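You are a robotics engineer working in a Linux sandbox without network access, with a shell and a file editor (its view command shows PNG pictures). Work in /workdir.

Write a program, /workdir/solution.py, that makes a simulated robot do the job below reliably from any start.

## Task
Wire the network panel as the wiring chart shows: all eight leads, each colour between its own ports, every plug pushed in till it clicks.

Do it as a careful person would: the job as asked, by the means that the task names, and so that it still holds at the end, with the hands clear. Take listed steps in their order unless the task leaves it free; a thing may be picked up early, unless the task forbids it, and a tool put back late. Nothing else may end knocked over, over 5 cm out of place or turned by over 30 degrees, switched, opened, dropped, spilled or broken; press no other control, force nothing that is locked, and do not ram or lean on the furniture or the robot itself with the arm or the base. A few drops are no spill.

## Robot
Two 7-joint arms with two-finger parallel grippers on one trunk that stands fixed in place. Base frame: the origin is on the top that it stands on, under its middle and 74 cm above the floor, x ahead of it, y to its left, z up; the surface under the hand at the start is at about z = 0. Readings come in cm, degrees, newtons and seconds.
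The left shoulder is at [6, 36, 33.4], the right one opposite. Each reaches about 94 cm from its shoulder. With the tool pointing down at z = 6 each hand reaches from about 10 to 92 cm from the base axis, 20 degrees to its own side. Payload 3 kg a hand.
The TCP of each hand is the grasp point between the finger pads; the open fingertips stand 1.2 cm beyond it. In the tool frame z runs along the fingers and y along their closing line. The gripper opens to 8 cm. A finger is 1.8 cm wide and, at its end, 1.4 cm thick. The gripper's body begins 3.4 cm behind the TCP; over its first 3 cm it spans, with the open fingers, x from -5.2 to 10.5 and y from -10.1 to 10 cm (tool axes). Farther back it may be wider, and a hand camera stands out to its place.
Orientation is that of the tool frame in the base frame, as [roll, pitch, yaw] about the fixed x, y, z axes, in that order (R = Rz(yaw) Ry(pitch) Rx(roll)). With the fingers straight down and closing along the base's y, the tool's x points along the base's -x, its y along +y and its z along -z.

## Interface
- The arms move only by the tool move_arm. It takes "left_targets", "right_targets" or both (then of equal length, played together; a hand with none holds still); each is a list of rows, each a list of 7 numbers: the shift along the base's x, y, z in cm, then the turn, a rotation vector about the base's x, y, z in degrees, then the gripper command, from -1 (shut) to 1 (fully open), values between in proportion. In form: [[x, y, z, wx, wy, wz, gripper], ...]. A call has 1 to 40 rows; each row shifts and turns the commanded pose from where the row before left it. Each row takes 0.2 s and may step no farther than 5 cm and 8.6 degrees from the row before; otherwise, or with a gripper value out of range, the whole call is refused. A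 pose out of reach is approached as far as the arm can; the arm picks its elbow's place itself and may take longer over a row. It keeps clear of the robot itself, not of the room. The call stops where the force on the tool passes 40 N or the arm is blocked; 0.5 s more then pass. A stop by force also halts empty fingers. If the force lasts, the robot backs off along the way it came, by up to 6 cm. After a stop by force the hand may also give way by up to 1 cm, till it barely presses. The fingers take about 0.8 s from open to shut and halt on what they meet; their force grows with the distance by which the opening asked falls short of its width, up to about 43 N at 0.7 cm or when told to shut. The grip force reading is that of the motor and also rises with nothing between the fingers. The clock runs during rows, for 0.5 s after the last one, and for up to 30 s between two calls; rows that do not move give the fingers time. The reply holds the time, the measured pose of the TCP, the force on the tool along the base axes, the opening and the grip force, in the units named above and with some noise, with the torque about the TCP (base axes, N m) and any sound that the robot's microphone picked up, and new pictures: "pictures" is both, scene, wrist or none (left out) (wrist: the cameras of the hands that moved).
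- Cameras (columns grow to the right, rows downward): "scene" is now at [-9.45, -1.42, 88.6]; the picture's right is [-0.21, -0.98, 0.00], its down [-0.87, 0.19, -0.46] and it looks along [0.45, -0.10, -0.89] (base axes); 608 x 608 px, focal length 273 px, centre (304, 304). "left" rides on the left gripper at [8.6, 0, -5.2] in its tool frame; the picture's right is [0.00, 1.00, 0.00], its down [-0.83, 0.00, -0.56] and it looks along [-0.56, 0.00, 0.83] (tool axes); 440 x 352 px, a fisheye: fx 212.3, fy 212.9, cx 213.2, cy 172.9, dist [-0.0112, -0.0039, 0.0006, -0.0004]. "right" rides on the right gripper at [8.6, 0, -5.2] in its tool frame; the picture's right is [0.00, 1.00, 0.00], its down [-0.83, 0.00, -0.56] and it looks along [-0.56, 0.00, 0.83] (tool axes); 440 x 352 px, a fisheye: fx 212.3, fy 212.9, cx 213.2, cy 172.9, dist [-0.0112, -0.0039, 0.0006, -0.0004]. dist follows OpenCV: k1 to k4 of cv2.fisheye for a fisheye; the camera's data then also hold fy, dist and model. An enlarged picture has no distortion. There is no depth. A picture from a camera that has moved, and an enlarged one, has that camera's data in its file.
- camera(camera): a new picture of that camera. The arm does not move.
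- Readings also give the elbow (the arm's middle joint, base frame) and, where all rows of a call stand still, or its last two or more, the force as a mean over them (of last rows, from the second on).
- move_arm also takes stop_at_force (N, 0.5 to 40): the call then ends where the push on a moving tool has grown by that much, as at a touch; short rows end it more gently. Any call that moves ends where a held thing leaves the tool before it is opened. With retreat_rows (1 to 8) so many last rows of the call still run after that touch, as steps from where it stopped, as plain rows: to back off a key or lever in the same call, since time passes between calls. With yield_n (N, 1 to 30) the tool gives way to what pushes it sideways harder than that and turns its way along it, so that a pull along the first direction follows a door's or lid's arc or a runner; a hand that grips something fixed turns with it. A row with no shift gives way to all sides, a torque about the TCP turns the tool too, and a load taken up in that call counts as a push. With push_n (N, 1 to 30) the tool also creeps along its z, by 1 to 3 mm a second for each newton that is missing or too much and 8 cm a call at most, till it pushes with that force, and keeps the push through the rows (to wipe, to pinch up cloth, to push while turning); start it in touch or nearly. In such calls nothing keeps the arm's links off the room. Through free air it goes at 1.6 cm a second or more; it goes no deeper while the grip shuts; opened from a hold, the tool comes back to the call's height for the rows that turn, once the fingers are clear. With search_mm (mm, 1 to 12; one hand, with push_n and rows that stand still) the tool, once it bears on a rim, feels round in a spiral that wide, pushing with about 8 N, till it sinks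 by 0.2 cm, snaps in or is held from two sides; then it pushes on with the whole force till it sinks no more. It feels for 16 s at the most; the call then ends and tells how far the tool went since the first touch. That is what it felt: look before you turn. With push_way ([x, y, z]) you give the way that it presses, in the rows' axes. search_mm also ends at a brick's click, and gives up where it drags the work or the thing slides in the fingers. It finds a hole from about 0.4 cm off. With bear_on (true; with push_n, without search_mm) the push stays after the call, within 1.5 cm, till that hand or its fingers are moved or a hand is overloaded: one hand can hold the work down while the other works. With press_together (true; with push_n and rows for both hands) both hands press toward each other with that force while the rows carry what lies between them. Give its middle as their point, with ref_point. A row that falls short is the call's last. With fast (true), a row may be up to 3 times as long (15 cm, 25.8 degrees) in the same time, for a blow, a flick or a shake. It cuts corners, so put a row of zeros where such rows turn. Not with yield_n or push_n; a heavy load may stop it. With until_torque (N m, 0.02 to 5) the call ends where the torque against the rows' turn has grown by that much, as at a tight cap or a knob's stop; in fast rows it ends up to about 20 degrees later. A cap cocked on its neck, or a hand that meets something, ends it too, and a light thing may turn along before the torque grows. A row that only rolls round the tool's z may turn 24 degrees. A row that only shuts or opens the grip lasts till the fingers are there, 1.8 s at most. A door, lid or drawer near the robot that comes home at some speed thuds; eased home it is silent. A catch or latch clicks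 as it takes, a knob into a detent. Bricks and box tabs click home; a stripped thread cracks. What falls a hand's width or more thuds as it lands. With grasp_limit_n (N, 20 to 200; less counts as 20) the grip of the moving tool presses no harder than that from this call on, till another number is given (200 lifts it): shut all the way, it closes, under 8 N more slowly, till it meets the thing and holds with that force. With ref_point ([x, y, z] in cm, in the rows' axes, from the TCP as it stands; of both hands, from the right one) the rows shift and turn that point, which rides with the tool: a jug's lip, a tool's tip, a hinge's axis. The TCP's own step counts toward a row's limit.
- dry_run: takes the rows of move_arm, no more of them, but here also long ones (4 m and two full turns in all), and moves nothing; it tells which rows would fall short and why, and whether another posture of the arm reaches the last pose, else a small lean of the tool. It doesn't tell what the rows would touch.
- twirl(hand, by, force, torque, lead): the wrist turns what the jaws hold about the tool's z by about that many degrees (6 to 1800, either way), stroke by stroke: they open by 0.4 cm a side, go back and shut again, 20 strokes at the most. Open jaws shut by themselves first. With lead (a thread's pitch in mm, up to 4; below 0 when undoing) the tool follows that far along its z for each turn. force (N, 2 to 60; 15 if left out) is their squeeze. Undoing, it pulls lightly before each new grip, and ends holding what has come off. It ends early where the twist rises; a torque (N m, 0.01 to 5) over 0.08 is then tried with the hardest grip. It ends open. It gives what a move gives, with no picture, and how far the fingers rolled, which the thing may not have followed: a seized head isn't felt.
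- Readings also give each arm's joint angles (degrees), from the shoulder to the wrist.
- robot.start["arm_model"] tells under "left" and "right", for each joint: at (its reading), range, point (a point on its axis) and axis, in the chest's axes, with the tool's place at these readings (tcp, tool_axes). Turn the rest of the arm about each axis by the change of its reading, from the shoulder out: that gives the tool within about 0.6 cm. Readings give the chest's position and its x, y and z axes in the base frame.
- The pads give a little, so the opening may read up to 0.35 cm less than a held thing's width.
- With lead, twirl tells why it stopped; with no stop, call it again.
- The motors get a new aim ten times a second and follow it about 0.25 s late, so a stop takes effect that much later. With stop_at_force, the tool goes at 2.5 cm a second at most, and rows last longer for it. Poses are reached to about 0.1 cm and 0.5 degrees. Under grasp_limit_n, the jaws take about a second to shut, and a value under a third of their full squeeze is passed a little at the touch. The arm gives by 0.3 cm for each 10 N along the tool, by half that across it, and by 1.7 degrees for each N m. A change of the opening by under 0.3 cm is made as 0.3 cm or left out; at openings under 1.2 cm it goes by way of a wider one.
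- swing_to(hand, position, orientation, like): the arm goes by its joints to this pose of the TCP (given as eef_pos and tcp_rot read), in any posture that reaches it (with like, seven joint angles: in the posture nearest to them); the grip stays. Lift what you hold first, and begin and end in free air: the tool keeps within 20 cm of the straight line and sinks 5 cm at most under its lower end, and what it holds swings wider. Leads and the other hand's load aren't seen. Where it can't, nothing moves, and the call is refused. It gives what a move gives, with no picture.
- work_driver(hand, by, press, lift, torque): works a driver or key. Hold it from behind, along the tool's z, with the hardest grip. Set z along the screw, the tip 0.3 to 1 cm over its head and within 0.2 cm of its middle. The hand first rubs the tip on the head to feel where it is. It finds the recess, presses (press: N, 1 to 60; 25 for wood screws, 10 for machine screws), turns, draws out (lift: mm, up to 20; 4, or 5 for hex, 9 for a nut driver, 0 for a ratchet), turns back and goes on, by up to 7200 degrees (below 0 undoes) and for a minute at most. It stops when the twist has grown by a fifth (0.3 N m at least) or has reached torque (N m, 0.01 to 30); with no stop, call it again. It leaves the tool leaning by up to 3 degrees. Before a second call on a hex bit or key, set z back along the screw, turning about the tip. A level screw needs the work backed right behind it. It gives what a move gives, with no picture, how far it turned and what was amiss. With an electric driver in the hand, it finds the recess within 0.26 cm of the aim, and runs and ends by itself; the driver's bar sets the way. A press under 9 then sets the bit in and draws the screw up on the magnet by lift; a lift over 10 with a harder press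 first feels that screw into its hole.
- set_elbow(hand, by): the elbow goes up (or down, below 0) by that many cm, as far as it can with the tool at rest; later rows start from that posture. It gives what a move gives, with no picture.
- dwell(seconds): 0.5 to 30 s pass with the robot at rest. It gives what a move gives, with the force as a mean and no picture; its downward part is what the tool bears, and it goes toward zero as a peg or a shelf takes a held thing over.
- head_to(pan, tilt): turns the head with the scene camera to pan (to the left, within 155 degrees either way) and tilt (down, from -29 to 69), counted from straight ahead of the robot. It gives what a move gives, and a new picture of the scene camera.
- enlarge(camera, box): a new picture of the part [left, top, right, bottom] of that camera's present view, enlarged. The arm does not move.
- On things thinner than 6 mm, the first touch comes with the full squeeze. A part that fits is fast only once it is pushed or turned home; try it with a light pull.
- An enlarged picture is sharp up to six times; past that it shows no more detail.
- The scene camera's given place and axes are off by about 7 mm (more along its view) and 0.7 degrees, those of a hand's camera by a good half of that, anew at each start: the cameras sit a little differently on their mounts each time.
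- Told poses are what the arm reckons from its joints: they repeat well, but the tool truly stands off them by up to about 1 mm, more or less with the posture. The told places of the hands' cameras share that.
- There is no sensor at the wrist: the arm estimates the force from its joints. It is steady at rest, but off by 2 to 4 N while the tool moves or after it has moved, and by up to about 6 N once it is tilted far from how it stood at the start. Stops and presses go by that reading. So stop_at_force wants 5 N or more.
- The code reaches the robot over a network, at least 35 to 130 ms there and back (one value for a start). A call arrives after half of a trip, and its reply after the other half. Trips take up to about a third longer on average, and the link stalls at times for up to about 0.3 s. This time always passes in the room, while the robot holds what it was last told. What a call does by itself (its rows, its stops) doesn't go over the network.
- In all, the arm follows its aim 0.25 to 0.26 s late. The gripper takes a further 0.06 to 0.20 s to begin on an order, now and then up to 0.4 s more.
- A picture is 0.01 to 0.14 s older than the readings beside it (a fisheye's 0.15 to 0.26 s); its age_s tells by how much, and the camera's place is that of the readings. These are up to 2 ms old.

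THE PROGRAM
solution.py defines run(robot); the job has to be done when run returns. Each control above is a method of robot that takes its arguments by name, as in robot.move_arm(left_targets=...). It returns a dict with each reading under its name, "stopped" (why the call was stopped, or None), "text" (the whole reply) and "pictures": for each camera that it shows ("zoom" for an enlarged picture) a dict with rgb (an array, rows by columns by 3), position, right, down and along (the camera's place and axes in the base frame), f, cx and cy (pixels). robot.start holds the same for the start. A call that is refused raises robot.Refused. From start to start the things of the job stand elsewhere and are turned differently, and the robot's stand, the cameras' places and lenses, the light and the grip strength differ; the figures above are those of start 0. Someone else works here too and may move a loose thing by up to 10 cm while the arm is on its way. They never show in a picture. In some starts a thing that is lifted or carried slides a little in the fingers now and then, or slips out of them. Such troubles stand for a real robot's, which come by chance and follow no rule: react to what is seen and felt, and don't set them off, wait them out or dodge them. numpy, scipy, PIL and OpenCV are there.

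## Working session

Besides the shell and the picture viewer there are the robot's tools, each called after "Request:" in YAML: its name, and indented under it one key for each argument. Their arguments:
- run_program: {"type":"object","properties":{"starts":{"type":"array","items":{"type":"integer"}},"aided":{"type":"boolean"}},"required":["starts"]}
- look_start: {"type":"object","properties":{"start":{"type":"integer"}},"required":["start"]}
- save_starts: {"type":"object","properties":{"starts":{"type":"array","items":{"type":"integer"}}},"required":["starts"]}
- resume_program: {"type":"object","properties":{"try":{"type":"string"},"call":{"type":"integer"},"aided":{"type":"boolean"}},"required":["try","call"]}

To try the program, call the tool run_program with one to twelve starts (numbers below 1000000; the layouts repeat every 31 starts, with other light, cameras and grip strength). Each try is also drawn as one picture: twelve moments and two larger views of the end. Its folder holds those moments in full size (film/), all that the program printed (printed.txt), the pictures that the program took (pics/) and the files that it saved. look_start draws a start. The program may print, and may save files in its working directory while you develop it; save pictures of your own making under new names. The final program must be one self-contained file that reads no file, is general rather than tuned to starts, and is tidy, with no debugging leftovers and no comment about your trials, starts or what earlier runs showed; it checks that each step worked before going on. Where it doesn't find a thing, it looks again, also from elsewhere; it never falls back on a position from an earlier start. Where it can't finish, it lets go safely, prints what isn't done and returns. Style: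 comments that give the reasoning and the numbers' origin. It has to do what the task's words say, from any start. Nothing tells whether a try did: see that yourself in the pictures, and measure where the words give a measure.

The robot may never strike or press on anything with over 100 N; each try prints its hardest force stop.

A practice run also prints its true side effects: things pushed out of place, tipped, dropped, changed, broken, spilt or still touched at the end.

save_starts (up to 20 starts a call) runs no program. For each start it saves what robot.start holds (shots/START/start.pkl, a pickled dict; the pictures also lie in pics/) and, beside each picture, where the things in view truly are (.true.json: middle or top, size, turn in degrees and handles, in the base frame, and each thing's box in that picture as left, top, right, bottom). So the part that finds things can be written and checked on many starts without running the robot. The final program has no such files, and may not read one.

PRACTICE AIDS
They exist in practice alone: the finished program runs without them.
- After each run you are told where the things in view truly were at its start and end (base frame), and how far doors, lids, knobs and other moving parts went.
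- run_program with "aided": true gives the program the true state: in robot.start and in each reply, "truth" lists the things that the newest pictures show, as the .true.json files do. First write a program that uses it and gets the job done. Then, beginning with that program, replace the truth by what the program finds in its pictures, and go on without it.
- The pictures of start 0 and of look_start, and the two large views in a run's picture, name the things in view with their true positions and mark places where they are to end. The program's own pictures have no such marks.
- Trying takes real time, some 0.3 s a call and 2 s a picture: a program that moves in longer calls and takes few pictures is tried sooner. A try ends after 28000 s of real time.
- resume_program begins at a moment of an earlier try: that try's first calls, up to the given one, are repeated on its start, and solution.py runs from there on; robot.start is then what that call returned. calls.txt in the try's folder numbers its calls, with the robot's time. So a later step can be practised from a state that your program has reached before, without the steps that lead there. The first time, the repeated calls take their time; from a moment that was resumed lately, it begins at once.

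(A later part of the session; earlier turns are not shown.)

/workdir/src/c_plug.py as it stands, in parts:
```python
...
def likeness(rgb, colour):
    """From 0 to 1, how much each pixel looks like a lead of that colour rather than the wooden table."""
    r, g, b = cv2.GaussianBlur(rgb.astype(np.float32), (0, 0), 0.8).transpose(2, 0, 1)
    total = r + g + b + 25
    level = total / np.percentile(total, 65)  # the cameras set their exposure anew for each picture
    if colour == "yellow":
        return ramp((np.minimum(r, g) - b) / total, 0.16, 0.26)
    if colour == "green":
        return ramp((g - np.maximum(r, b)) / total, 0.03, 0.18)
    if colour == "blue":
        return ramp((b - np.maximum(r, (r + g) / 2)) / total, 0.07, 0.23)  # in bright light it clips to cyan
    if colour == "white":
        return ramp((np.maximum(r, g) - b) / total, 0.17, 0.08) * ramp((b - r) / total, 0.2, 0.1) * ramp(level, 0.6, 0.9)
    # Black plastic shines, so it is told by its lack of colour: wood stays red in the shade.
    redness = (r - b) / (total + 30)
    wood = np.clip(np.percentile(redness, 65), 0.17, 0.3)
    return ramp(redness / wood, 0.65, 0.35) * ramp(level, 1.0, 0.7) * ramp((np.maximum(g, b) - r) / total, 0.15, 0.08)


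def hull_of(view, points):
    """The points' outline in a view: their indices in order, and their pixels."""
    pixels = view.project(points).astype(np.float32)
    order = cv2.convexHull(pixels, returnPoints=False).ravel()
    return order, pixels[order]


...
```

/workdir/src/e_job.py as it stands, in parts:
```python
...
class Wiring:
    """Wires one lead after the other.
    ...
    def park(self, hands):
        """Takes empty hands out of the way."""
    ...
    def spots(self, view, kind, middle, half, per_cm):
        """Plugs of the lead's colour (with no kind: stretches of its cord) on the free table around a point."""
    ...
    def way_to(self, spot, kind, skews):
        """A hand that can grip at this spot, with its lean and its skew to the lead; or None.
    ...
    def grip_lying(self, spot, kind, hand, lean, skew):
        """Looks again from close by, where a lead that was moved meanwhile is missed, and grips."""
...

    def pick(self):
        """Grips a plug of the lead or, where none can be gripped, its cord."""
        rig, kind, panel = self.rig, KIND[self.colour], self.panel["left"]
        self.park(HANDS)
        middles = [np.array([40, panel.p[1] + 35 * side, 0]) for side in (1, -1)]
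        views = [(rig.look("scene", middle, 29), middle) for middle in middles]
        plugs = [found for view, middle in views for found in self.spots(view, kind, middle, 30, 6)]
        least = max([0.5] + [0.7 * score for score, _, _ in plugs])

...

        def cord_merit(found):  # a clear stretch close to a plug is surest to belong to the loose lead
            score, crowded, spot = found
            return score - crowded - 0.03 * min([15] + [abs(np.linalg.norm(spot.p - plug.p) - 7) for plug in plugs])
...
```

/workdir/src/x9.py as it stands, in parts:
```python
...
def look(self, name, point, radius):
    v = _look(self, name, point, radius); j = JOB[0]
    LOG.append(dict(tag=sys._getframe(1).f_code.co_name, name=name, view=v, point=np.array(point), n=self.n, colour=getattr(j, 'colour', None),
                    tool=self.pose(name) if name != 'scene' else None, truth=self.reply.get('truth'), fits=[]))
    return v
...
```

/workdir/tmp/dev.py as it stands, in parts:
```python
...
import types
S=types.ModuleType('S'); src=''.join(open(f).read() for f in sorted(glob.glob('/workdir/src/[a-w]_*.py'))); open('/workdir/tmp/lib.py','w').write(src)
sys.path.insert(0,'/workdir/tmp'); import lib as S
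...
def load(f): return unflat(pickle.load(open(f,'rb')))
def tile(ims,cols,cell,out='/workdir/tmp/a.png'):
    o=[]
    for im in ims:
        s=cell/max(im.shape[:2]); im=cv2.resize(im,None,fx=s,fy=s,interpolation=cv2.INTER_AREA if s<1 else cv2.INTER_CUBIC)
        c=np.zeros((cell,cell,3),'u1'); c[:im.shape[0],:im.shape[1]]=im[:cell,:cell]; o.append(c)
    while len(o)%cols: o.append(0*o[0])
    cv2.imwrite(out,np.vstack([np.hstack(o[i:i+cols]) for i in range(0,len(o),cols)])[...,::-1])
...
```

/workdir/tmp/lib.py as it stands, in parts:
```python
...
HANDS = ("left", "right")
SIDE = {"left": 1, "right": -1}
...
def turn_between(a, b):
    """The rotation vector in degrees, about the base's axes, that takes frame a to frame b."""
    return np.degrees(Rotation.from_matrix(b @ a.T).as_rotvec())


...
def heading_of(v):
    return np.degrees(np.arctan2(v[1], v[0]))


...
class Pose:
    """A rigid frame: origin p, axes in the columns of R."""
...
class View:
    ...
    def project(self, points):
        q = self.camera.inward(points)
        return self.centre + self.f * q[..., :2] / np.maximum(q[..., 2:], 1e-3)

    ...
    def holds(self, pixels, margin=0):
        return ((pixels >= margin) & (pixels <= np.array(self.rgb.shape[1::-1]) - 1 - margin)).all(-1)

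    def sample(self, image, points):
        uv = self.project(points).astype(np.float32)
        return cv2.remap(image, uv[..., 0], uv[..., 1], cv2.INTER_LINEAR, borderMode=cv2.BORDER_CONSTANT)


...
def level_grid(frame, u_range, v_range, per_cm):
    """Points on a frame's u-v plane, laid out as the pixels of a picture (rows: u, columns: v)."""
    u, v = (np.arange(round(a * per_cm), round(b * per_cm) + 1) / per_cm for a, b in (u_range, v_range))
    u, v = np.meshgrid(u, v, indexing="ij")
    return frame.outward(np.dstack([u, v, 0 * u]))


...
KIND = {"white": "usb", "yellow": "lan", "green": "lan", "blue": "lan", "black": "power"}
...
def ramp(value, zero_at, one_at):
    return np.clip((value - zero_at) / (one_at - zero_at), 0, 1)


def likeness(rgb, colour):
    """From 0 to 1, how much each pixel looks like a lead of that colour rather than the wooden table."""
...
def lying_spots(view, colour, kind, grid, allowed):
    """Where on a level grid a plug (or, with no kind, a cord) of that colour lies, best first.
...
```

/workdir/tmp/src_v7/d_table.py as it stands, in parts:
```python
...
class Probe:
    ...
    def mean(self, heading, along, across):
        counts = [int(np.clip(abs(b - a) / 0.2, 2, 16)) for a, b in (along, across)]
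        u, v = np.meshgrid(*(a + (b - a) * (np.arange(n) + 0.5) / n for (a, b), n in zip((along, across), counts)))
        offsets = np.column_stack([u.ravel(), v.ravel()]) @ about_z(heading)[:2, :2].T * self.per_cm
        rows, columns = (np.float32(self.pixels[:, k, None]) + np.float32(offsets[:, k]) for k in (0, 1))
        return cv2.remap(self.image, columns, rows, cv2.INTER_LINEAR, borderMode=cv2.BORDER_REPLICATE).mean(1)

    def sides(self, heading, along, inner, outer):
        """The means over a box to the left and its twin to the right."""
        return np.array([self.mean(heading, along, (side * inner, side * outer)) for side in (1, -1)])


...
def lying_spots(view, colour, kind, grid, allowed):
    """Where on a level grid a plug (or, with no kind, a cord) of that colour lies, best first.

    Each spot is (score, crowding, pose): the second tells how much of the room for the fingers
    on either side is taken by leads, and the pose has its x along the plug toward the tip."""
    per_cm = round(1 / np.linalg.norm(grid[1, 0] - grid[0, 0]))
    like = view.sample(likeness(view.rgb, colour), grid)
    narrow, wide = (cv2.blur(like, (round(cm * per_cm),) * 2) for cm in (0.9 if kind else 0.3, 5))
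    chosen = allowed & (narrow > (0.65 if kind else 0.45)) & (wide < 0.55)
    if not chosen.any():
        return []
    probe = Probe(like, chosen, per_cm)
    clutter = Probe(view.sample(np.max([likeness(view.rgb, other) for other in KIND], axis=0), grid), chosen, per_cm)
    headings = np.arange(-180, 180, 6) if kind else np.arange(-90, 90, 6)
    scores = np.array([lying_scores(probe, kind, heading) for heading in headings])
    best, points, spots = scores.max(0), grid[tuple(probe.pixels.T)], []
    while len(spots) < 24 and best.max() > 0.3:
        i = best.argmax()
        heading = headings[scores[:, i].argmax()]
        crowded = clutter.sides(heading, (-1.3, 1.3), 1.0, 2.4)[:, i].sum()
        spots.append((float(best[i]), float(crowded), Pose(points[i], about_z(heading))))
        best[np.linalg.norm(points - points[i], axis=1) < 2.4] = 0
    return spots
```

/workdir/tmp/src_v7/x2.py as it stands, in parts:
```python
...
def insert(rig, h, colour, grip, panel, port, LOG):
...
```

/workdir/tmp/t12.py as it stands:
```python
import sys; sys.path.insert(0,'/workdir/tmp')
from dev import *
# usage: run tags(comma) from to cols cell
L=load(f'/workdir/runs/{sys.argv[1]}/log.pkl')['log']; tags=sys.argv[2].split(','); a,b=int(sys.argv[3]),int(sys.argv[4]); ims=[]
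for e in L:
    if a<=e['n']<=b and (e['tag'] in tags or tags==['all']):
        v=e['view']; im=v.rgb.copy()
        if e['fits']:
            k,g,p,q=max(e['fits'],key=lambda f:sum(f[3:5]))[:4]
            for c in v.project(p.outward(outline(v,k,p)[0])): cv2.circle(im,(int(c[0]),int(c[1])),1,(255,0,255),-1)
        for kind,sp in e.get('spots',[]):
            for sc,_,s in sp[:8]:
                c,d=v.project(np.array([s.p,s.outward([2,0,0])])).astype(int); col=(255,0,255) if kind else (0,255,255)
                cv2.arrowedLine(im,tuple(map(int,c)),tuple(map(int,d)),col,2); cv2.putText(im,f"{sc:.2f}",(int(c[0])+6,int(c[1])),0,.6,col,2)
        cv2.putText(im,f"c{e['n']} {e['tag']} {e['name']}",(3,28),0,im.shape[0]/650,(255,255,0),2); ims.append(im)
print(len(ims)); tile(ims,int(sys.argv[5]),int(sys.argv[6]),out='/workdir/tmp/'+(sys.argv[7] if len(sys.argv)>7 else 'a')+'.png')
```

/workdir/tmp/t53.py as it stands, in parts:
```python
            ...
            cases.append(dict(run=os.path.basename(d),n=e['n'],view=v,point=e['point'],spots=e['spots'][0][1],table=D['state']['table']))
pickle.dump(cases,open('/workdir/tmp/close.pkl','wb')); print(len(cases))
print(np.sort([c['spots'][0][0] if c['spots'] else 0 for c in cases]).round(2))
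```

```bash
cd /workdir/tmp && cat > t54.py <<'EOF'
import sys; sys.path.insert(0,'/workdir/tmp')
from dev import *
C=pickle.load(open('close.pkl','rb')); C.sort(key=lambda c:c['spots'][0][0] if c['spots'] else 0)
ims=[]
for c in C[:10]:
    v=c['view']; v.rgb=cv2.imdecode(v.rgb,1)
    r,g,b=cv2.GaussianBlur(v.rgb.astype(np.float32),(0,0),0.8).transpose(2,0,1); total=r+g+b+25; level=total/np.percentile(total,65)
    redness=(r-b)/(total+30); wood=np.clip(np.percentile(redness,65),.17,.3)
    F=[ramp(redness/wood,.65,.35),ramp(level,1,.7),ramp((np.maximum(g,b)-r)/total,.15,.08)]
    p=v.project(c['spots'][0][2].p).astype(int); h=130; sl=np.s_[max(p[1]-h,0):p[1]+h,max(p[0]-h,0):p[0]+h]
    im=v.rgb[sl].copy(); cv2.putText(im,f"{c['run'][9:]} {c['spots'][0][0]:.2f}",(3,20),0,.6,(255,255,0),2)
    ims+=[im]+[np.uint8(np.dstack([f[sl]]*3)*255) for f in F]
tile(ims,8,200)
EOF
python t54.py
```

```text
(no output)
```

View /workdir/tmp/a.png

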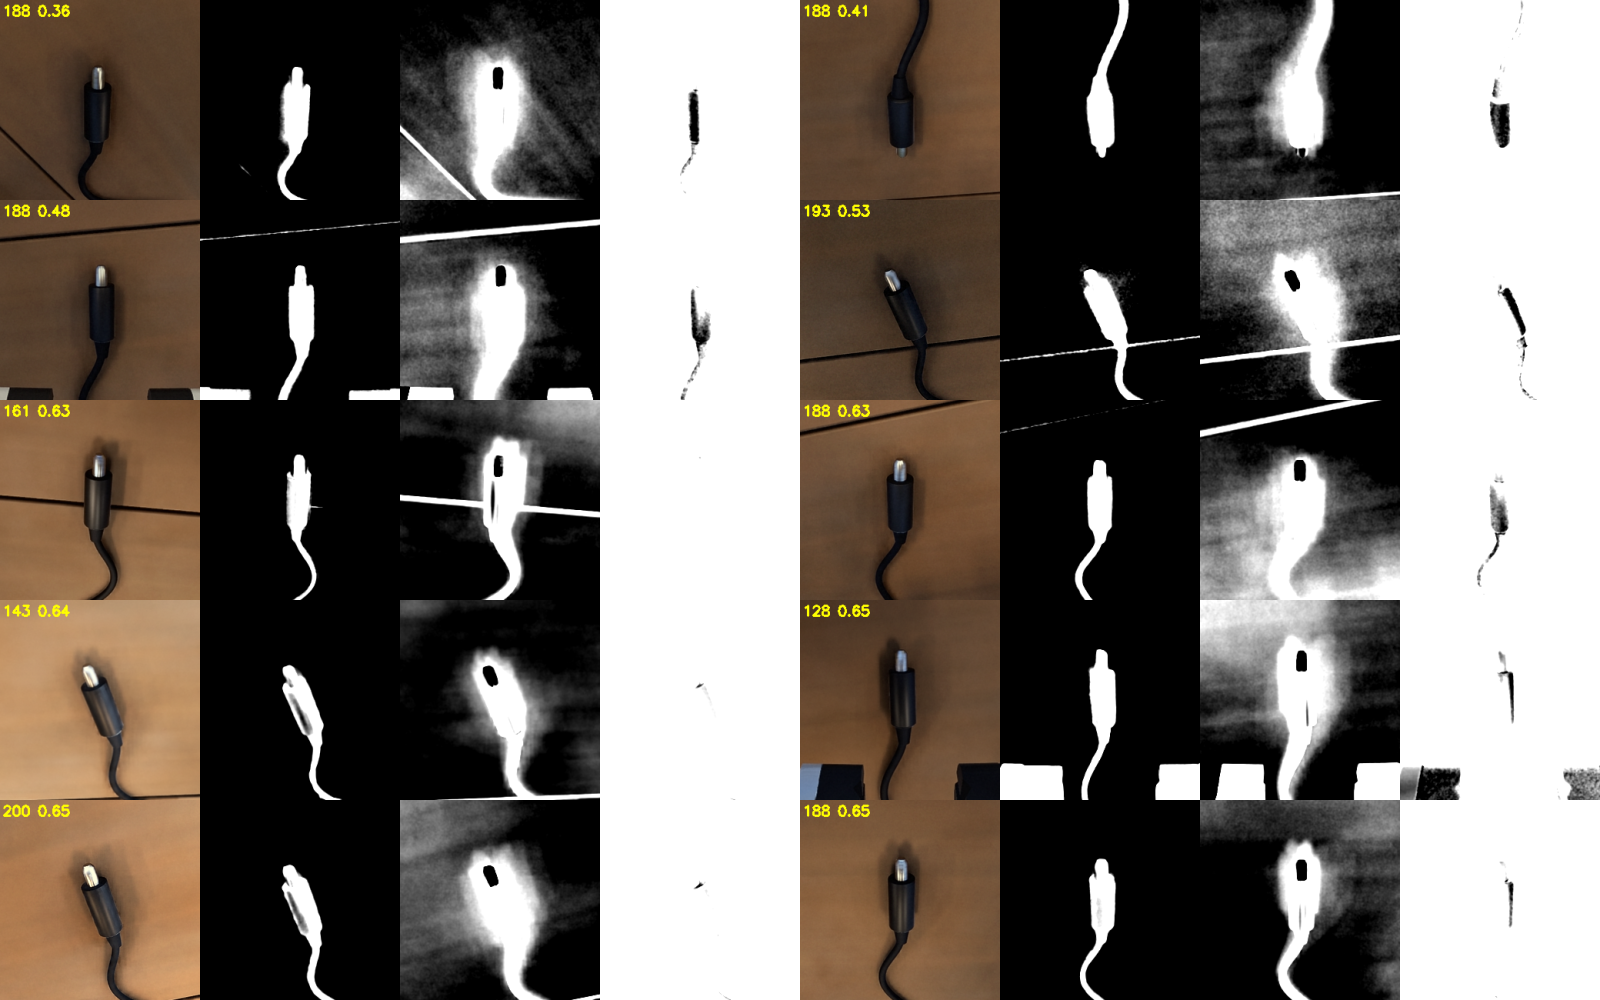

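```bash
cd /workdir/tmp && cat > t55.py <<'EOF'
import sys; sys.path.insert(0,'/workdir/tmp')
from dev import *
import os
V={k:[] for k in KIND}; picks=[]
for d in sorted(sum([glob.glob(f'/workdir/runs/{a}_*') for a in ('039','040','043','050')],[])):
    D=load(d+'/log.pkl'); L=D['log']
    for i,e in enumerate(L):
        if e['tag']=='grip_lying' and e['spots'][0][0] and e['spots'][0][1]:
            v=e['view']; px=v.sample(cv2.GaussianBlur(v.rgb.astype('f4'),(0,0),.8),level_grid(e['spots'][0][1][0][2],(-1,1),(-.4,.4),10)).reshape(-1,3)
            V[e['colour']].append(np.percentile((px[:,1:].max(1)-px[:,0])/(px.sum(1)+25),[10,50,90]))
        if e['tag']=='pick' and 'spots' in e:
            nxt=next((x for x in L[i+1:i+3] if x['tag']=='grip_lying'),None)
            vs=[L[i-1]['view'],e['view']]
            for v in vs: v.rgb=cv2.imencode('.jpg',v.rgb,[1,98])[1]
            picks.append(dict(run=os.path.basename(d),n=e['n'],colour=e['colour'],views=vs,points=[L[i-1]['point'],e['point']],chosen=nxt and nxt['point'],state=D['state']))
for k in('black','blue','green'):
    a=np.array(V[k]); print(k,len(a),'min',a.min(0).round(2),'med',np.median(a,0).round(2),'max',a.max(0).round(2))
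pickle.dump(picks,open('picks.pkl','wb')); print(len(picks))
EOF
python t55.py
```

```text
black 152 min [-0.11 -0.05 -0.02] med [-0.04 -0.03  0.05] max [0.03 0.1  0.15]
blue 40 min [0.22 0.23 0.25] med [0.28 0.31 0.32] max [0.41 0.41 0.51]
green 36 min [0.16 0.17 0.19] med [0.26 0.27 0.29] max [0.39 0.39 0.4 ]
310
```

```bash
cd /workdir && python - <<'EOF'
s=open('src/c_plug.py').read()
a="ramp((np.maximum(g, b) - r) / total, 0.15, 0.08)"; assert a in s
s=s.replace(a,"ramp((np.maximum(g, b) - r) / total, 0.22, 0.13)"); open('src/c_plug.py','w').write(s)
s=open('src/d_table.py').read()
a='''        crowded = clutter.sides(heading, (-1.3, 1.3), 1.0, 2.4)[:, i].sum()
'''
b='''        crowded = clutter.sides(heading, (-1.3, 1.3), 1.0, 2.4)[:, i].sum()
        if kind:  # a cord that shows before the tip runs close along the plug, and would be gripped with it
            crowded += 2 * clutter.mean(heading, (3.0, 4.6), (-0.9, 0.9))[i]
'''
assert a in s; s=s.replace(a,b)
a='''    Each spot is (score, crowding, pose): the second tells how much of the room for the fingers
    on either side is taken by leads, and the pose has its x along the plug toward the tip."""'''
b='''    Each spot is (score, crowding, pose): the second tells how much of the room around it
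    is taken by leads, and the pose has its x along the plug toward the tip."""'''
assert a in s; s=s.replace(a,b)
open('src/d_table.py','w').write(s)
EOF
cd tmp && cat > t56.py <<'EOF'
import sys; sys.path.insert(0,'/workdir/tmp')
from dev import *
P=pickle.load(open('picks.pkl','rb')); ims=[]; allc=[]
for c in P[::1]:
    j=Wiring.__new__(Wiring); j.__dict__.update(c['state']); j.seated=set(); j.colour=c['colour']; j.bare=(None,j.panel['left'])
    if c['chosen'] is None: continue
    k=int(c['chosen'][1]<j.panel['left'].p[1]); v=c['views'][k]; v.rgb=cv2.imdecode(v.rgb,1)
    sp=j.spots(v,KIND[c['colour']],c['chosen'],4,6)
    sp=[s for s in sp if np.linalg.norm((s[2].p-c['chosen'])[:2])<1]
    if not sp: continue
    sc,cr,pose=sp[0]; allc.append(cr)
    if cr>0.25:
        im=v.sample(v.rgb,level_grid(pose,(-7,7),(-7,7),14))[::-1,::-1].copy(); cv2.putText(im,f"{c['run'][9:]} c{c['n']} {sc:.2f} {cr:.2f}",(3,15),0,.5,(255,255,0),1); ims.append((cr,c['colour']=='black',im))
print(np.percentile(allc,[25,50,75,90,97]).round(2),len(ims))
tile([i[2] for i in sorted(ims,key=lambda i:(-i[1],-i[0]))][:40],10,190)
EOF
time python t56.py
```

```text
[0.   0.   0.08 0.24 0.5 ] 28
real	0m24.882s
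user	0m22.930s
sys	0m2.115s
```

View /workdir/tmp/a.png

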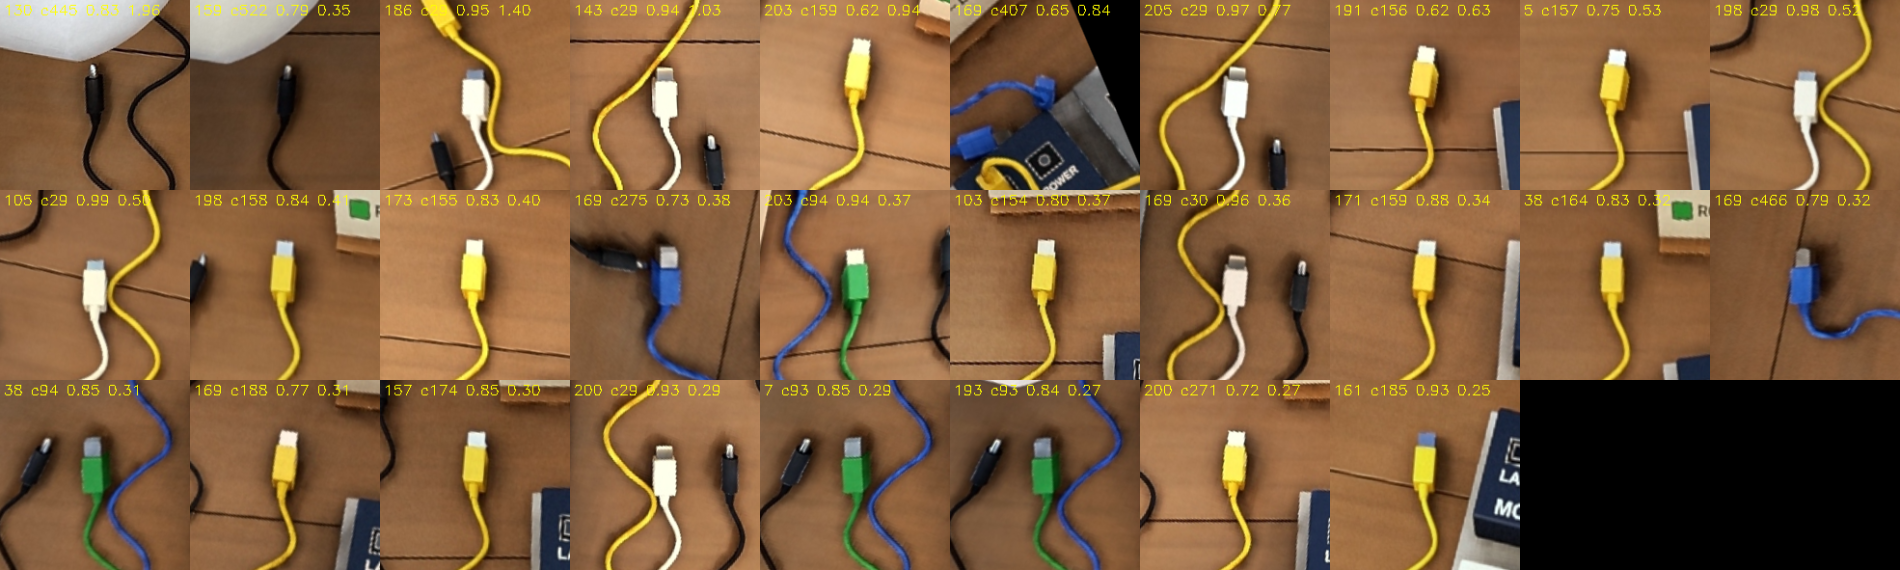

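```bash
cd /workdir && python - <<'EOF'
s=open('src/d_table.py').read()
s=s.replace("crowded += 2 * clutter.mean(heading, (3.0, 4.6), (-0.9, 0.9))[i]","crowded += 2 * probe.mean(heading, (2.6, 4.2), (-0.9, 0.9))[i]")
open('src/d_table.py','w').write(s)
EOF
cd tmp && cat > t56.py <<'EOF'
import sys; sys.path.insert(0,'/workdir/tmp')
from dev import *
P=pickle.load(open('picks.pkl','rb')); ims=[]; allc=[]
for c in P:
    if c['colour']!='black': continue
    j=Wiring.__new__(Wiring); j.__dict__.update(c['state']); j.seated=set(); j.colour=c['colour']; j.bare=(None,j.panel['left'])
    if c['chosen'] is None: continue
    k=int(c['chosen'][1]<j.panel['left'].p[1]); v=c['views'][k]; v.rgb=cv2.imdecode(v.rgb,1)
    me=c['run'].endswith('205') and c['n']in(285,391)
    sp=j.spots(v,KIND[c['colour']],c['points'][k] if me else c['chosen'],30 if me else 4,6)
    if me: print(c['chosen'].round(1),[(round(a,2),round(b,2),p.p[:2].round(1).tolist(),round(heading_of(p.R[:,0]))) for a,b,p in sp])
    sp=[s for s in sp if np.linalg.norm((s[2].p-c['chosen'])[:2])<1.5]
    if not sp: print('lost',c['run'],c['n']); continue
    sc,cr,pose=sp[0]; allc.append(cr)
    if cr>0.1 or me:
        im=v.sample(v.rgb,level_grid(pose,(-7,7),(-7,7),14))[::-1,::-1].copy(); cv2.putText(im,f"{c['run'][9:]} c{c['n']} {sc:.2f} {cr:.2f}",(3,15),0,.5,(255,255,0),1); ims.append((cr,c['colour']=='black',im))
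print(np.percentile(allc,[25,50,75,90,97]).round(2),len(ims))
tile([i[2] for i in sorted(ims,key=lambda i:(-i[1],-i[0]))][:40],8,190)
EOF
time python t56.py
```

```text
lost 043_start163 477
lost 050_start188 497
lost 050_start201 492
[52.7 30.8  0.5] [(0.82, 0.01, [30.3, 40.6], 156), (0.8, 0.0, [52.7, 30.8], -18), (0.7, 0.0, [35.7, 28.6], -174), (0.64, 0.0, [59.8, 31.8], 6)]
[47.  29.3  0.5] [(0.77, 0.0, [47.0, 29.3], -120), (0.68, 0.0, [56.7, 44.4], 54), (0.67, 0.0, [57.3, 51.4], 84), (0.63, 0.0, [41.3, 24.9], -126)]
[0. 0. 0. 0. 0.] 2
real	0m13.233s
user	0m12.019s
sys	0m1.398s
```

View /workdir/tmp/a.png

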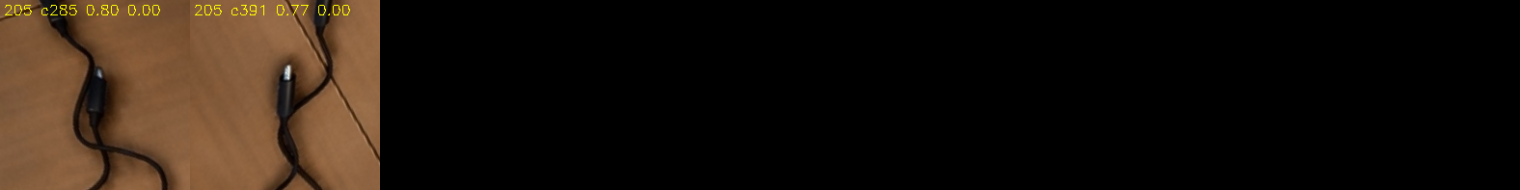

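```bash
cd /workdir/tmp && cat > t57.py <<'EOF'
import sys; sys.path.insert(0,'/workdir/tmp')
from dev import *
ims=[]
for run,n,pt in (('050_start205',284,[50,31,.5]),('050_start205',390,[48,31,.5]),('040_start125',0,0),('050_start188',496,0),('050_start201',491,0),('043_start163',476,0)):
    L=load(f'/workdir/runs/{run}/log.pkl')['log']
    if n==0: continue
    i=[k for k,e in enumerate(L) if e['n']==n][0]
    if pt==0: pt=L[i+2]['point']; i+=int(pt[1]<0); print(run,pt.round(1),L[i]['tag'])
    v=L[i]['view']; g=level_grid(Pose(pt,np.eye(3)),(-12,12),(-12,12),10)
    r,gr,b=cv2.GaussianBlur(v.rgb.astype(np.float32),(0,0),0.8).transpose(2,0,1); total=r+gr+b+25; level=total/np.percentile(total,65)
    redness=(r-b)/(total+30); wood=np.clip(np.percentile(redness,65),.17,.3); print(np.percentile(redness,65).round(2))
    F=[ramp(redness/wood,.65,.35),ramp(level,1,.7),likeness(v.rgb,'black')]
    ims+=[v.sample(v.rgb,g)[::-1,::-1]]+[np.uint8(np.dstack([v.sample(np.float32(f),g)[::-1,::-1]]*3)*255) for f in F]
tile(ims,8,230)
EOF
python t57.py
```

```text
0.21
0.21
050_start188 [ 34.  -49.2   0.3] pick
0.21
050_start201 [ 36.5 -54.8   0.2] pick
0.09
043_start163 [ 36.7 -53.7   0.2] pick
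0.17
```

View /workdir/tmp/a.png

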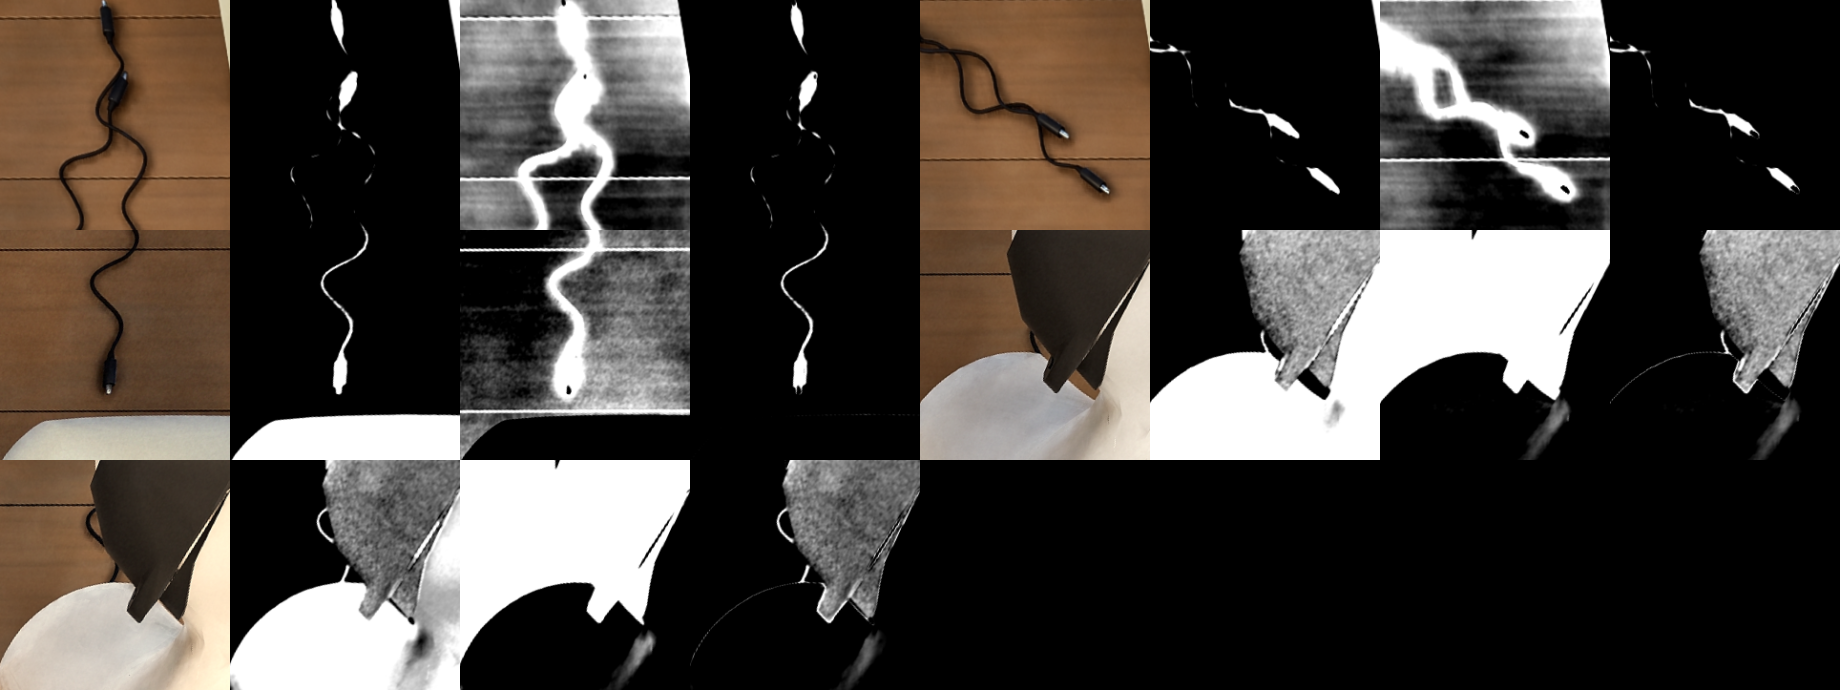

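```bash
cd /workdir && python tmp/t12.py 050_start201 pick,grip_lying 485 530 4 450; python tmp/lg.py 050_start201 485 540;  python tmp/lg.py 043_start163 470 520; python tmp/lg.py 043_start159 480 560; python tmp/lg.py 043_start161 470 600
```

```text
6
p20 d1.0 t-1 SNAP[-0.18 -0.04] | panel [-0.02 -0.01] 0.0 chart [24. -1.] | 
762s == SUPPLY D L power 0 | == DOORBELL POWER R power 0 | c501 gripped R None lean 0 skew 0 [35. -55.6 1.3] 0.26 [(0.99, 0.0), (0.98, 0.0)] | laid out | c515 gripped R power lean 0 skew 0 [52.9 -51.8 1.5] 1.04 [(0.92, 0.0)] | c526 hang L [1.7 -0.7 6.7] ax[-1. -5.] hd3 [(1, 0.69, 0.74, 0.03)] | plan c0.4 hd107 roll16 gap12  | gL(0.27,-1.84) 0.76
p20 d0.93 t-0 SNAP[0.09 -0.03] | panel [-0.01 -0.] -0.0 chart [23.7 2.2] | 
770s == SUPPLY D L power 0 | == DOORBELL POWER R power 0 | c483 gripped R None lean 0 skew 0 [35.4 -53.1 1.3] 0.21 [(0.99, 0.01), (0.79, 0.04)] | no reach <genexpr> {'R': [35.0, -53.0, 42.0]}  | laid out | c499 gripped R power lean 0 skew 0 [57.6 -61.1 1.5] 1.05 [(0.89, 0.0)] | c509 hang L [-0.6 -0.1 6.6] ax[0. -4.] hd8 [(1, 0.84, 0.81, 0.04)] | plan c0.6 hd125 roll16 gap11  | gL(0.31,-2.03) 0.78
c482 hang R [-1.2 0.3 16.3] ax[9. 26.] hd9 [(1, 0.63, 0.83, 0.08)] | plan c0.0 hd-94 roll8 gap13  | gR(-0.13,-1.81) 0.73 | elbow L [41 -37 -47 156 -8 51 -84] [0 -26 -5 156 22 54 -108] [0. -0.01 0.02] clock: 780.2 | gL(0.39,-1.9) 0.8 | port [-0.09 0.01] | p20 d0.52 t-0 | p28 d0.93 t-0 SNAP[-0.14 -0.01] | gR(-0.07,-1.86) 0.76 | port [-0.11 0.04] | p20 d0.93 t-0 SNAP[-0.01 -0.02] | panel [-0.01 -0.01] -0.0 chart [23.5 -4.] | 
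815s == SUPPLY D L power 0 | == DOORBELL POWER R power 0 | c511 !! it does not lie where it seemed to | short grip_lying R [31.3 -41.5 1.6] | c528 gripped R power lean -25 skew 0 [31.4 -41.5 1.5] 1.04 [(0.8, 0.0)] | c538 hang L [0.5 -0.2 6.7] ax[-2. -2.] hd20 [(1, 0.76, 0.8, 0.03)] | plan c0.4 hd126 roll16 gap11  | gL(0.43,-1.88) 0.74 | c556 hang R [-0.9 0.1 16.7] ax[-9. 16.] hd3 [(1, 0.71, 0.78, 0.05)] | plan c0.1 hd-88 roll-8 gap11 
c473 hang L [0.2 0.1 6.] ax[-1. -2.] hd-5 [(1, 0.83, 0.8, 0.02)] | plan c0.6 hd126 roll16 gap12  | gL(0.43,-2.) 0.78 | c491 hang R [-1. 0. 16.6] ax[-8. 7.] hd24 [(1, 0.68, 0.76, 0.02)] | plan c0.2 hd-88 roll-12 gap10  | gR(0.07,-2.09) 0.73 | elbow R [18 29 45 102 -13 40 -25] [24 26 37 102 -6 40 -30] [0. 0.02 0.01] clock: 768.0 | gL(0.23,-1.92) 0.8 | port [0.05 -0.1] | p20 d0.46 t0 | p28 d0.94 t0 SNAP[0.1 0.] | gR(0.11,-2.11) 0.8 | port [-0.02 0.13] | p20 d0.93 t-0 SNAP[-0.02 -0.] | panel [0.3 0.18] -1.0 chart [22.7 -3.7] | 
799s == SUPPLY D L power 0 | == DOORBELL POWER R power 0 | c527 gripped R power lean 0 skew 0 [54. -38.7 1.5] 1.04 [(0.74, 0.0)] | c537 hang L [0.2 0.6 6.1] ax[-1. 0.] hd0 [(1, 0.9, 0.81, 0.02)] | plan c0.6 hd126 roll16 gap12  | gL(0.33,-2.05) 0.77 | c555 hang R [-0.8 0.2 16.4] ax[-8. 7.] hd17 [(1, 0.65, 0.76, 0.04)] | plan c0.2 hd-88 roll-12 gap10  | gR(0.15,-2.02) 0.76 | gR(0.13,-2.03) 0.81 | port [-0.13 0.06] | p20 d0.92 t-0 SNAP[-0.1 0.01] | gL(0.53,-2.05) 0.78 | port [-0.06 0.01] | p20 d0.97 t0 SNAP[-0.11 -0.] | panel [0.28 0.17] -0.7 chart [22.7 -3.7] | c581 !! all eight leads are plugged in | wall 2269 {'move_arm': 1754, 'enlarge': 305, 'dry_run': 38, 'dwell': 98, 'set_elbow': 30}
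```

View /workdir/tmp/a.png

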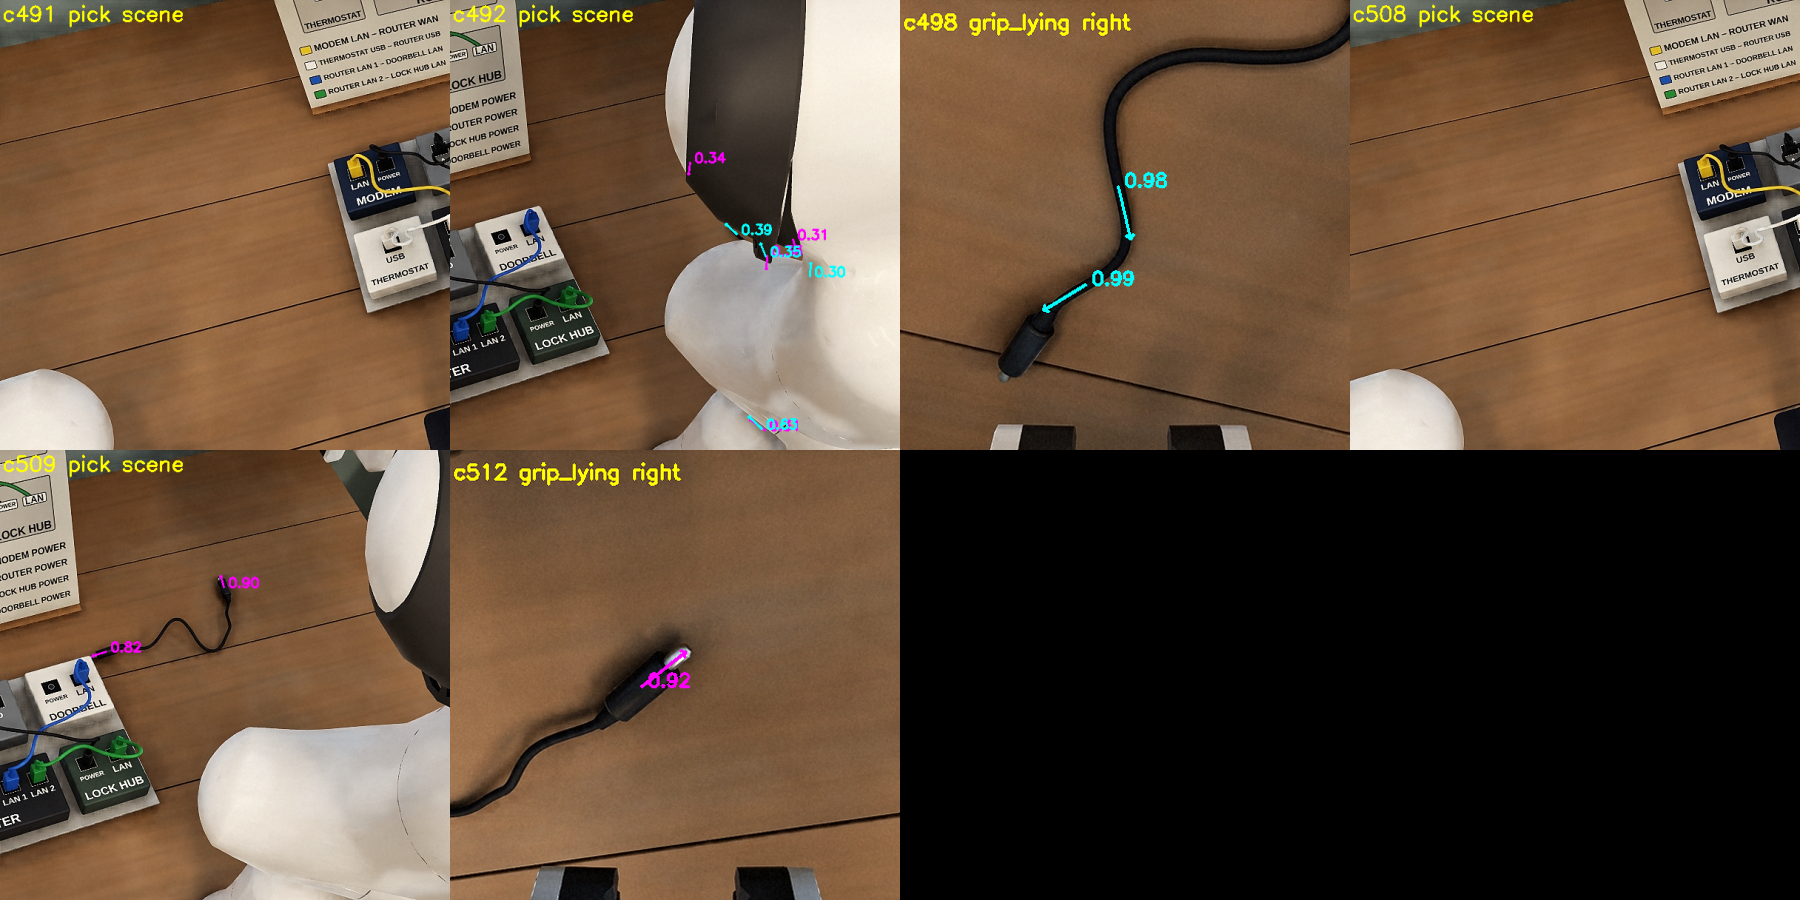

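```bash
cd /workdir && python - <<'EOF'
s=open('src/c_plug.py').read()
old=s[s.index("    # Black plastic shines"):s.index("def hull_of")]
new='''    # Black plastic shines, so it is told by its lack of colour: wood stays red in the shade.
    # The wood's red bleeds into a cord that is few pixels wide, but that is far darker than what lies around it.
    redness = (r - b) / (total + 30)
    wood = np.clip(np.percentile(redness, 65), 0.17, 0.3)
    plain = ramp(redness / wood, 0.65, 0.35) * ramp(level, 1.0, 0.7)
    dark = ramp(total / cv2.morphologyEx(total, cv2.MORPH_CLOSE, np.ones((13, 13))), 0.6, 0.45)
    return np.maximum(plain, dark) * ramp((np.maximum(g, b) - r) / total, 0.22, 0.13)


'''
open('src/c_plug.py','w').write(s.replace(old,new))
s=open('src/e_job.py').read()
old=s[s.index("    def pick(self):"):s.index("        def cord_merit(found):")]
new='''    def lying_plugs(self, views):
        """The plugs of the lead's colour that these views show, the one to be preferred first."""
        plugs = [found for view, middle in views for found in self.spots(view, KIND[self.colour], middle, 30, 6)]
        least = max([0.5] + [0.7 * score for score, _, _ in plugs])

        def merit(found):
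            # By preference a plug with room beside it; the far one, from which the lead peels
            # off toward the robot; and one on the left, which clears the ground under the stage.
            score, crowded, spot = found
            shunned = any(np.linalg.norm(spot.p - place) < 10 for place in self.shunned)
            return score - 0.6 * crowded + 0.008 * spot.p[0] + 0.003 * spot.p[1] - 0.5 * shunned
        return [spot for score, _, spot in sorted(plugs, key=merit, reverse=True) if score >= least]

    def pick(self):
        """Grips a plug of the lead or, where none can be gripped, its cord."""
        kind, views, plugs = KIND[self.colour], [], []
        self.park(HANDS)
        middles = [np.array([40, self.panel[hand].p[1] + 35 * SIDE[hand], 0]) for hand in HANDS]
        for cameras in (("scene", "scene"), HANDS):  # what an arm hides from the scene camera, its own camera sees
            views += [(self.rig.look(camera, middle, 29), middle) for camera, middle in zip(cameras, middles)]
            seen = self.lying_plugs(views[-2:])
            for skews, spot in itertools.product([(0,), (15, -15, 30, -30)], seen):
                way = self.way_to(spot, kind, skews)
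                if way:
                    return self.grip_lying(spot, kind, *way)
            plugs += seen

'''
open('src/e_job.py','w').write(s.replace(old,new))
EOF
cd tmp && cat > t57.py <<'EOF'
import sys; sys.path.insert(0,'/workdir/tmp')
from dev import *
P=[c for c in pickle.load(open('picks.pkl','rb')) if c['colour']=='black']; ims=[]; seen=set()
for c in P:
    if c['run'] in seen: continue
    seen.add(c['run']); v=c['views'][len(seen)%2 if not c['run'].endswith('205') else 0]; v.rgb=cv2.imdecode(v.rgb,1)
    g=level_grid(Pose(c['points'][len(seen)%2 if not c['run'].endswith('205') else 0]+[2,0,.4],np.eye(3)),(-20,20),(-16,16),7)
    ims.append(np.uint8(np.dstack([v.sample(np.float32(likeness(v.rgb,'black')),g)[::-1,::-1]]*3)*255))
print(v.rgb.shape)
tile(ims,9,210)
EOF
python t57.py
```

```text
(608, 608, 3)
```

View /workdir/tmp/a.png

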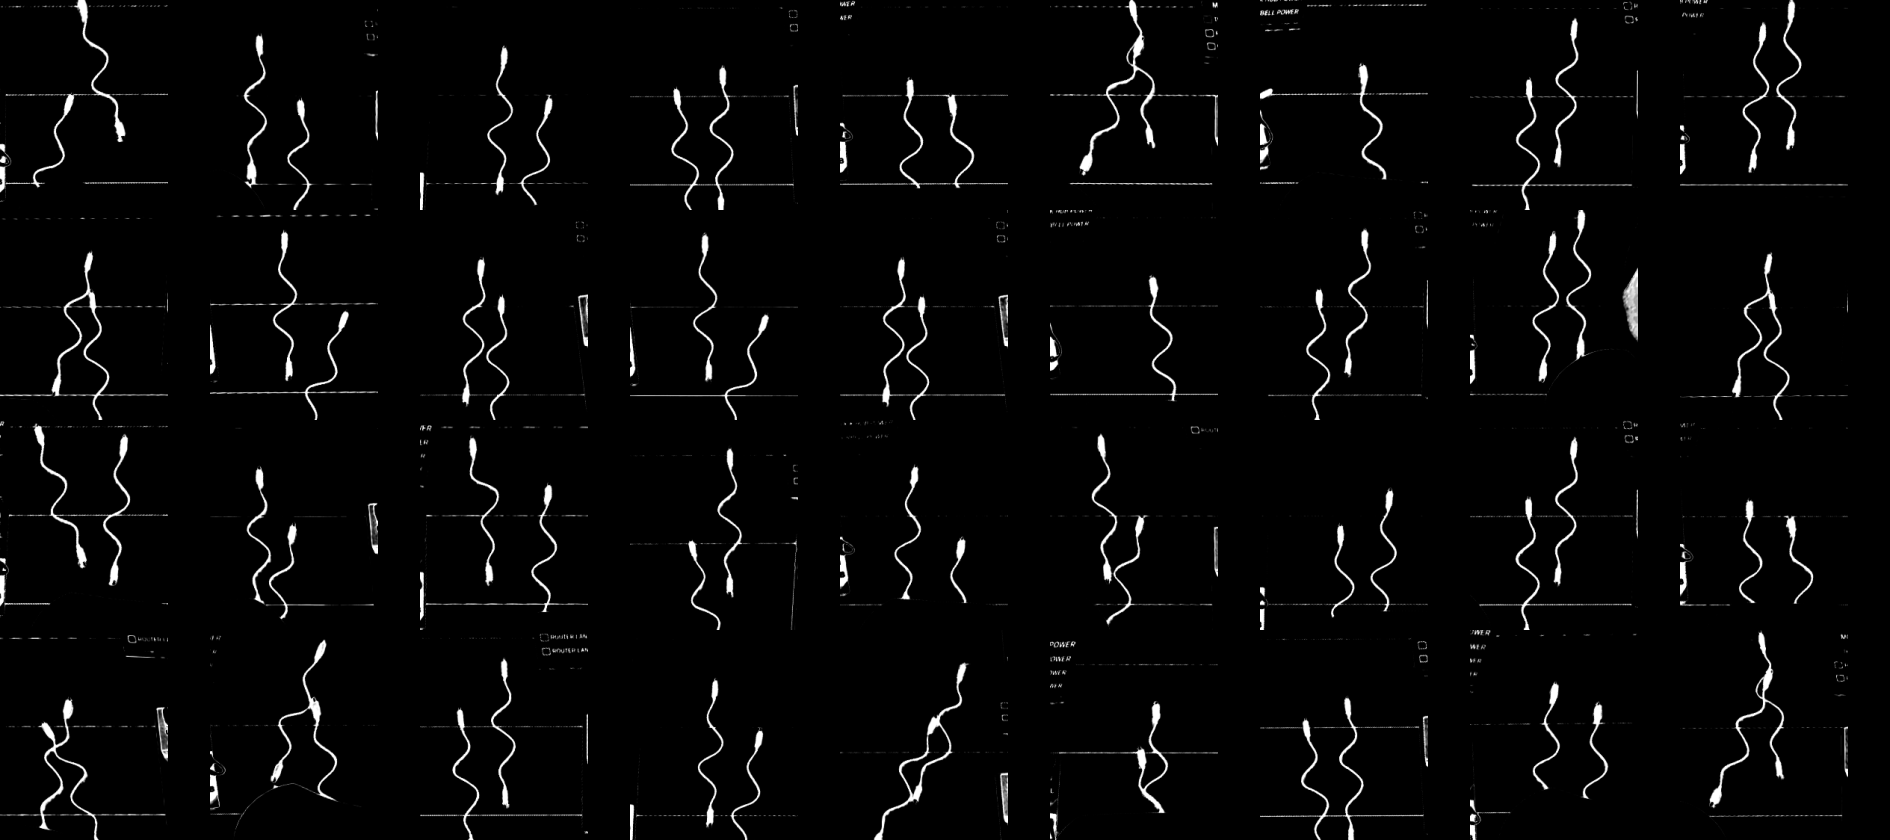

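```bash
cd /workdir && sed -i 's/np.ones((13, 13))), 0.6, 0.45)/np.ones((13, 13))), 0.55, 0.4)/' src/c_plug.py && cd tmp && cat > t58.py <<'EOF'
import sys; sys.path.insert(0,'/workdir/tmp')
from dev import *
P=[c for c in pickle.load(open('picks.pkl','rb')) if c['colour']=='black']; ims=[]; seen=set(); seams=[]; top=[]
for c in P:
    if c['run'] in seen: continue
    seen.add(c['run'])
    j=Wiring.__new__(Wiring); j.__dict__.update(c['state']); j.seated=set(); j.colour='black'; j.bare=(None,j.panel['left']); j.shunned=[]
    for v in c['views']: v.rgb=cv2.imdecode(v.rgb,1)
    sp=[s for v,m in zip(c['views'],c['points']) for s in j.spots(v,'power',m,30,6)]
    for v,m in zip(c['views'],c['points']):
        cs=j.spots(v,None,m,30,6); seams+=[round(s[0],2) for s in cs if abs(abs(heading_of(s[2].R[:,0]))-90)<7]; top.append(max([0]+[s[0] for s in cs]))
    order=j.lying_plugs(list(zip(c['views'],c['points'])))
    for k,p in enumerate(order):
        sc,cr,_=min(sp,key=lambda s:np.linalg.norm(s[2].p-p.p))
        v=c['views'][int(p.p[1]<j.panel['left'].p[1])]
        if sc<0.68 or cr>0.15:
            im=v.sample(v.rgb,level_grid(p,(-6,6),(-6,6),12))[::-1,::-1].copy(); cv2.putText(im,f"{c['run'][9:]} #{k} {sc:.2f} {cr:.2f}",(2,12),0,.42,(255,255,0),1); ims.append((sc,im))
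print('seams',sorted(seams)[-12:],'cord tops',np.percentile(top,[0,10,50]).round(2),len(ims))
tile([i[1] for i in sorted(ims,key=lambda i:i[0])][:60],12,150)
C=pickle.load(open('close.pkl','rb')); R=[]
for c in C:
    v=c['view']; v.rgb=cv2.imdecode(v.rgb,1); f=Pose([*c['point'][:2],c['table']+.6],np.eye(3)); g=level_grid(f,(-6.5,6.5),(-6.5,6.5),10)
    s=lying_spots(v,'black','power',g,(abs(g-f.p).max(2)<3.5)&v.holds(v.project(g),25))
    o=c['spots'][0]; n=min(s,key=lambda x:np.linalg.norm(x[2].p-o[2].p)); R.append((o[0],n[0],np.linalg.norm(n[2].p-o[2].p),abs(turn_between(n[2].R,o[2].R)[2])))
R=np.array(R); print('close-ups new',np.sort(R[:,1])[:8].round(2),'shift',np.sort(R[:,2])[-6:].round(2),'turn',np.sort(R[:,3])[-6:].round())
EOF
time python t58.py
```

```text
seams [0.5, 0.51, 0.52, 0.52, 0.52, 0.52, 0.53, 0.55, 0.62, 0.65, 0.87, 0.91] cord tops [0.92 0.94 0.96] 22
close-ups new [0.65 0.68 0.71 0.71 0.73 0.73 0.73 0.74] shift [0.41 0.42 0.45 0.5  0.78 1.2 ] turn [  6.   6.   6.   6. 180. 180.]
real	0m50.346s
user	0m44.957s
sys	0m7.874s
```

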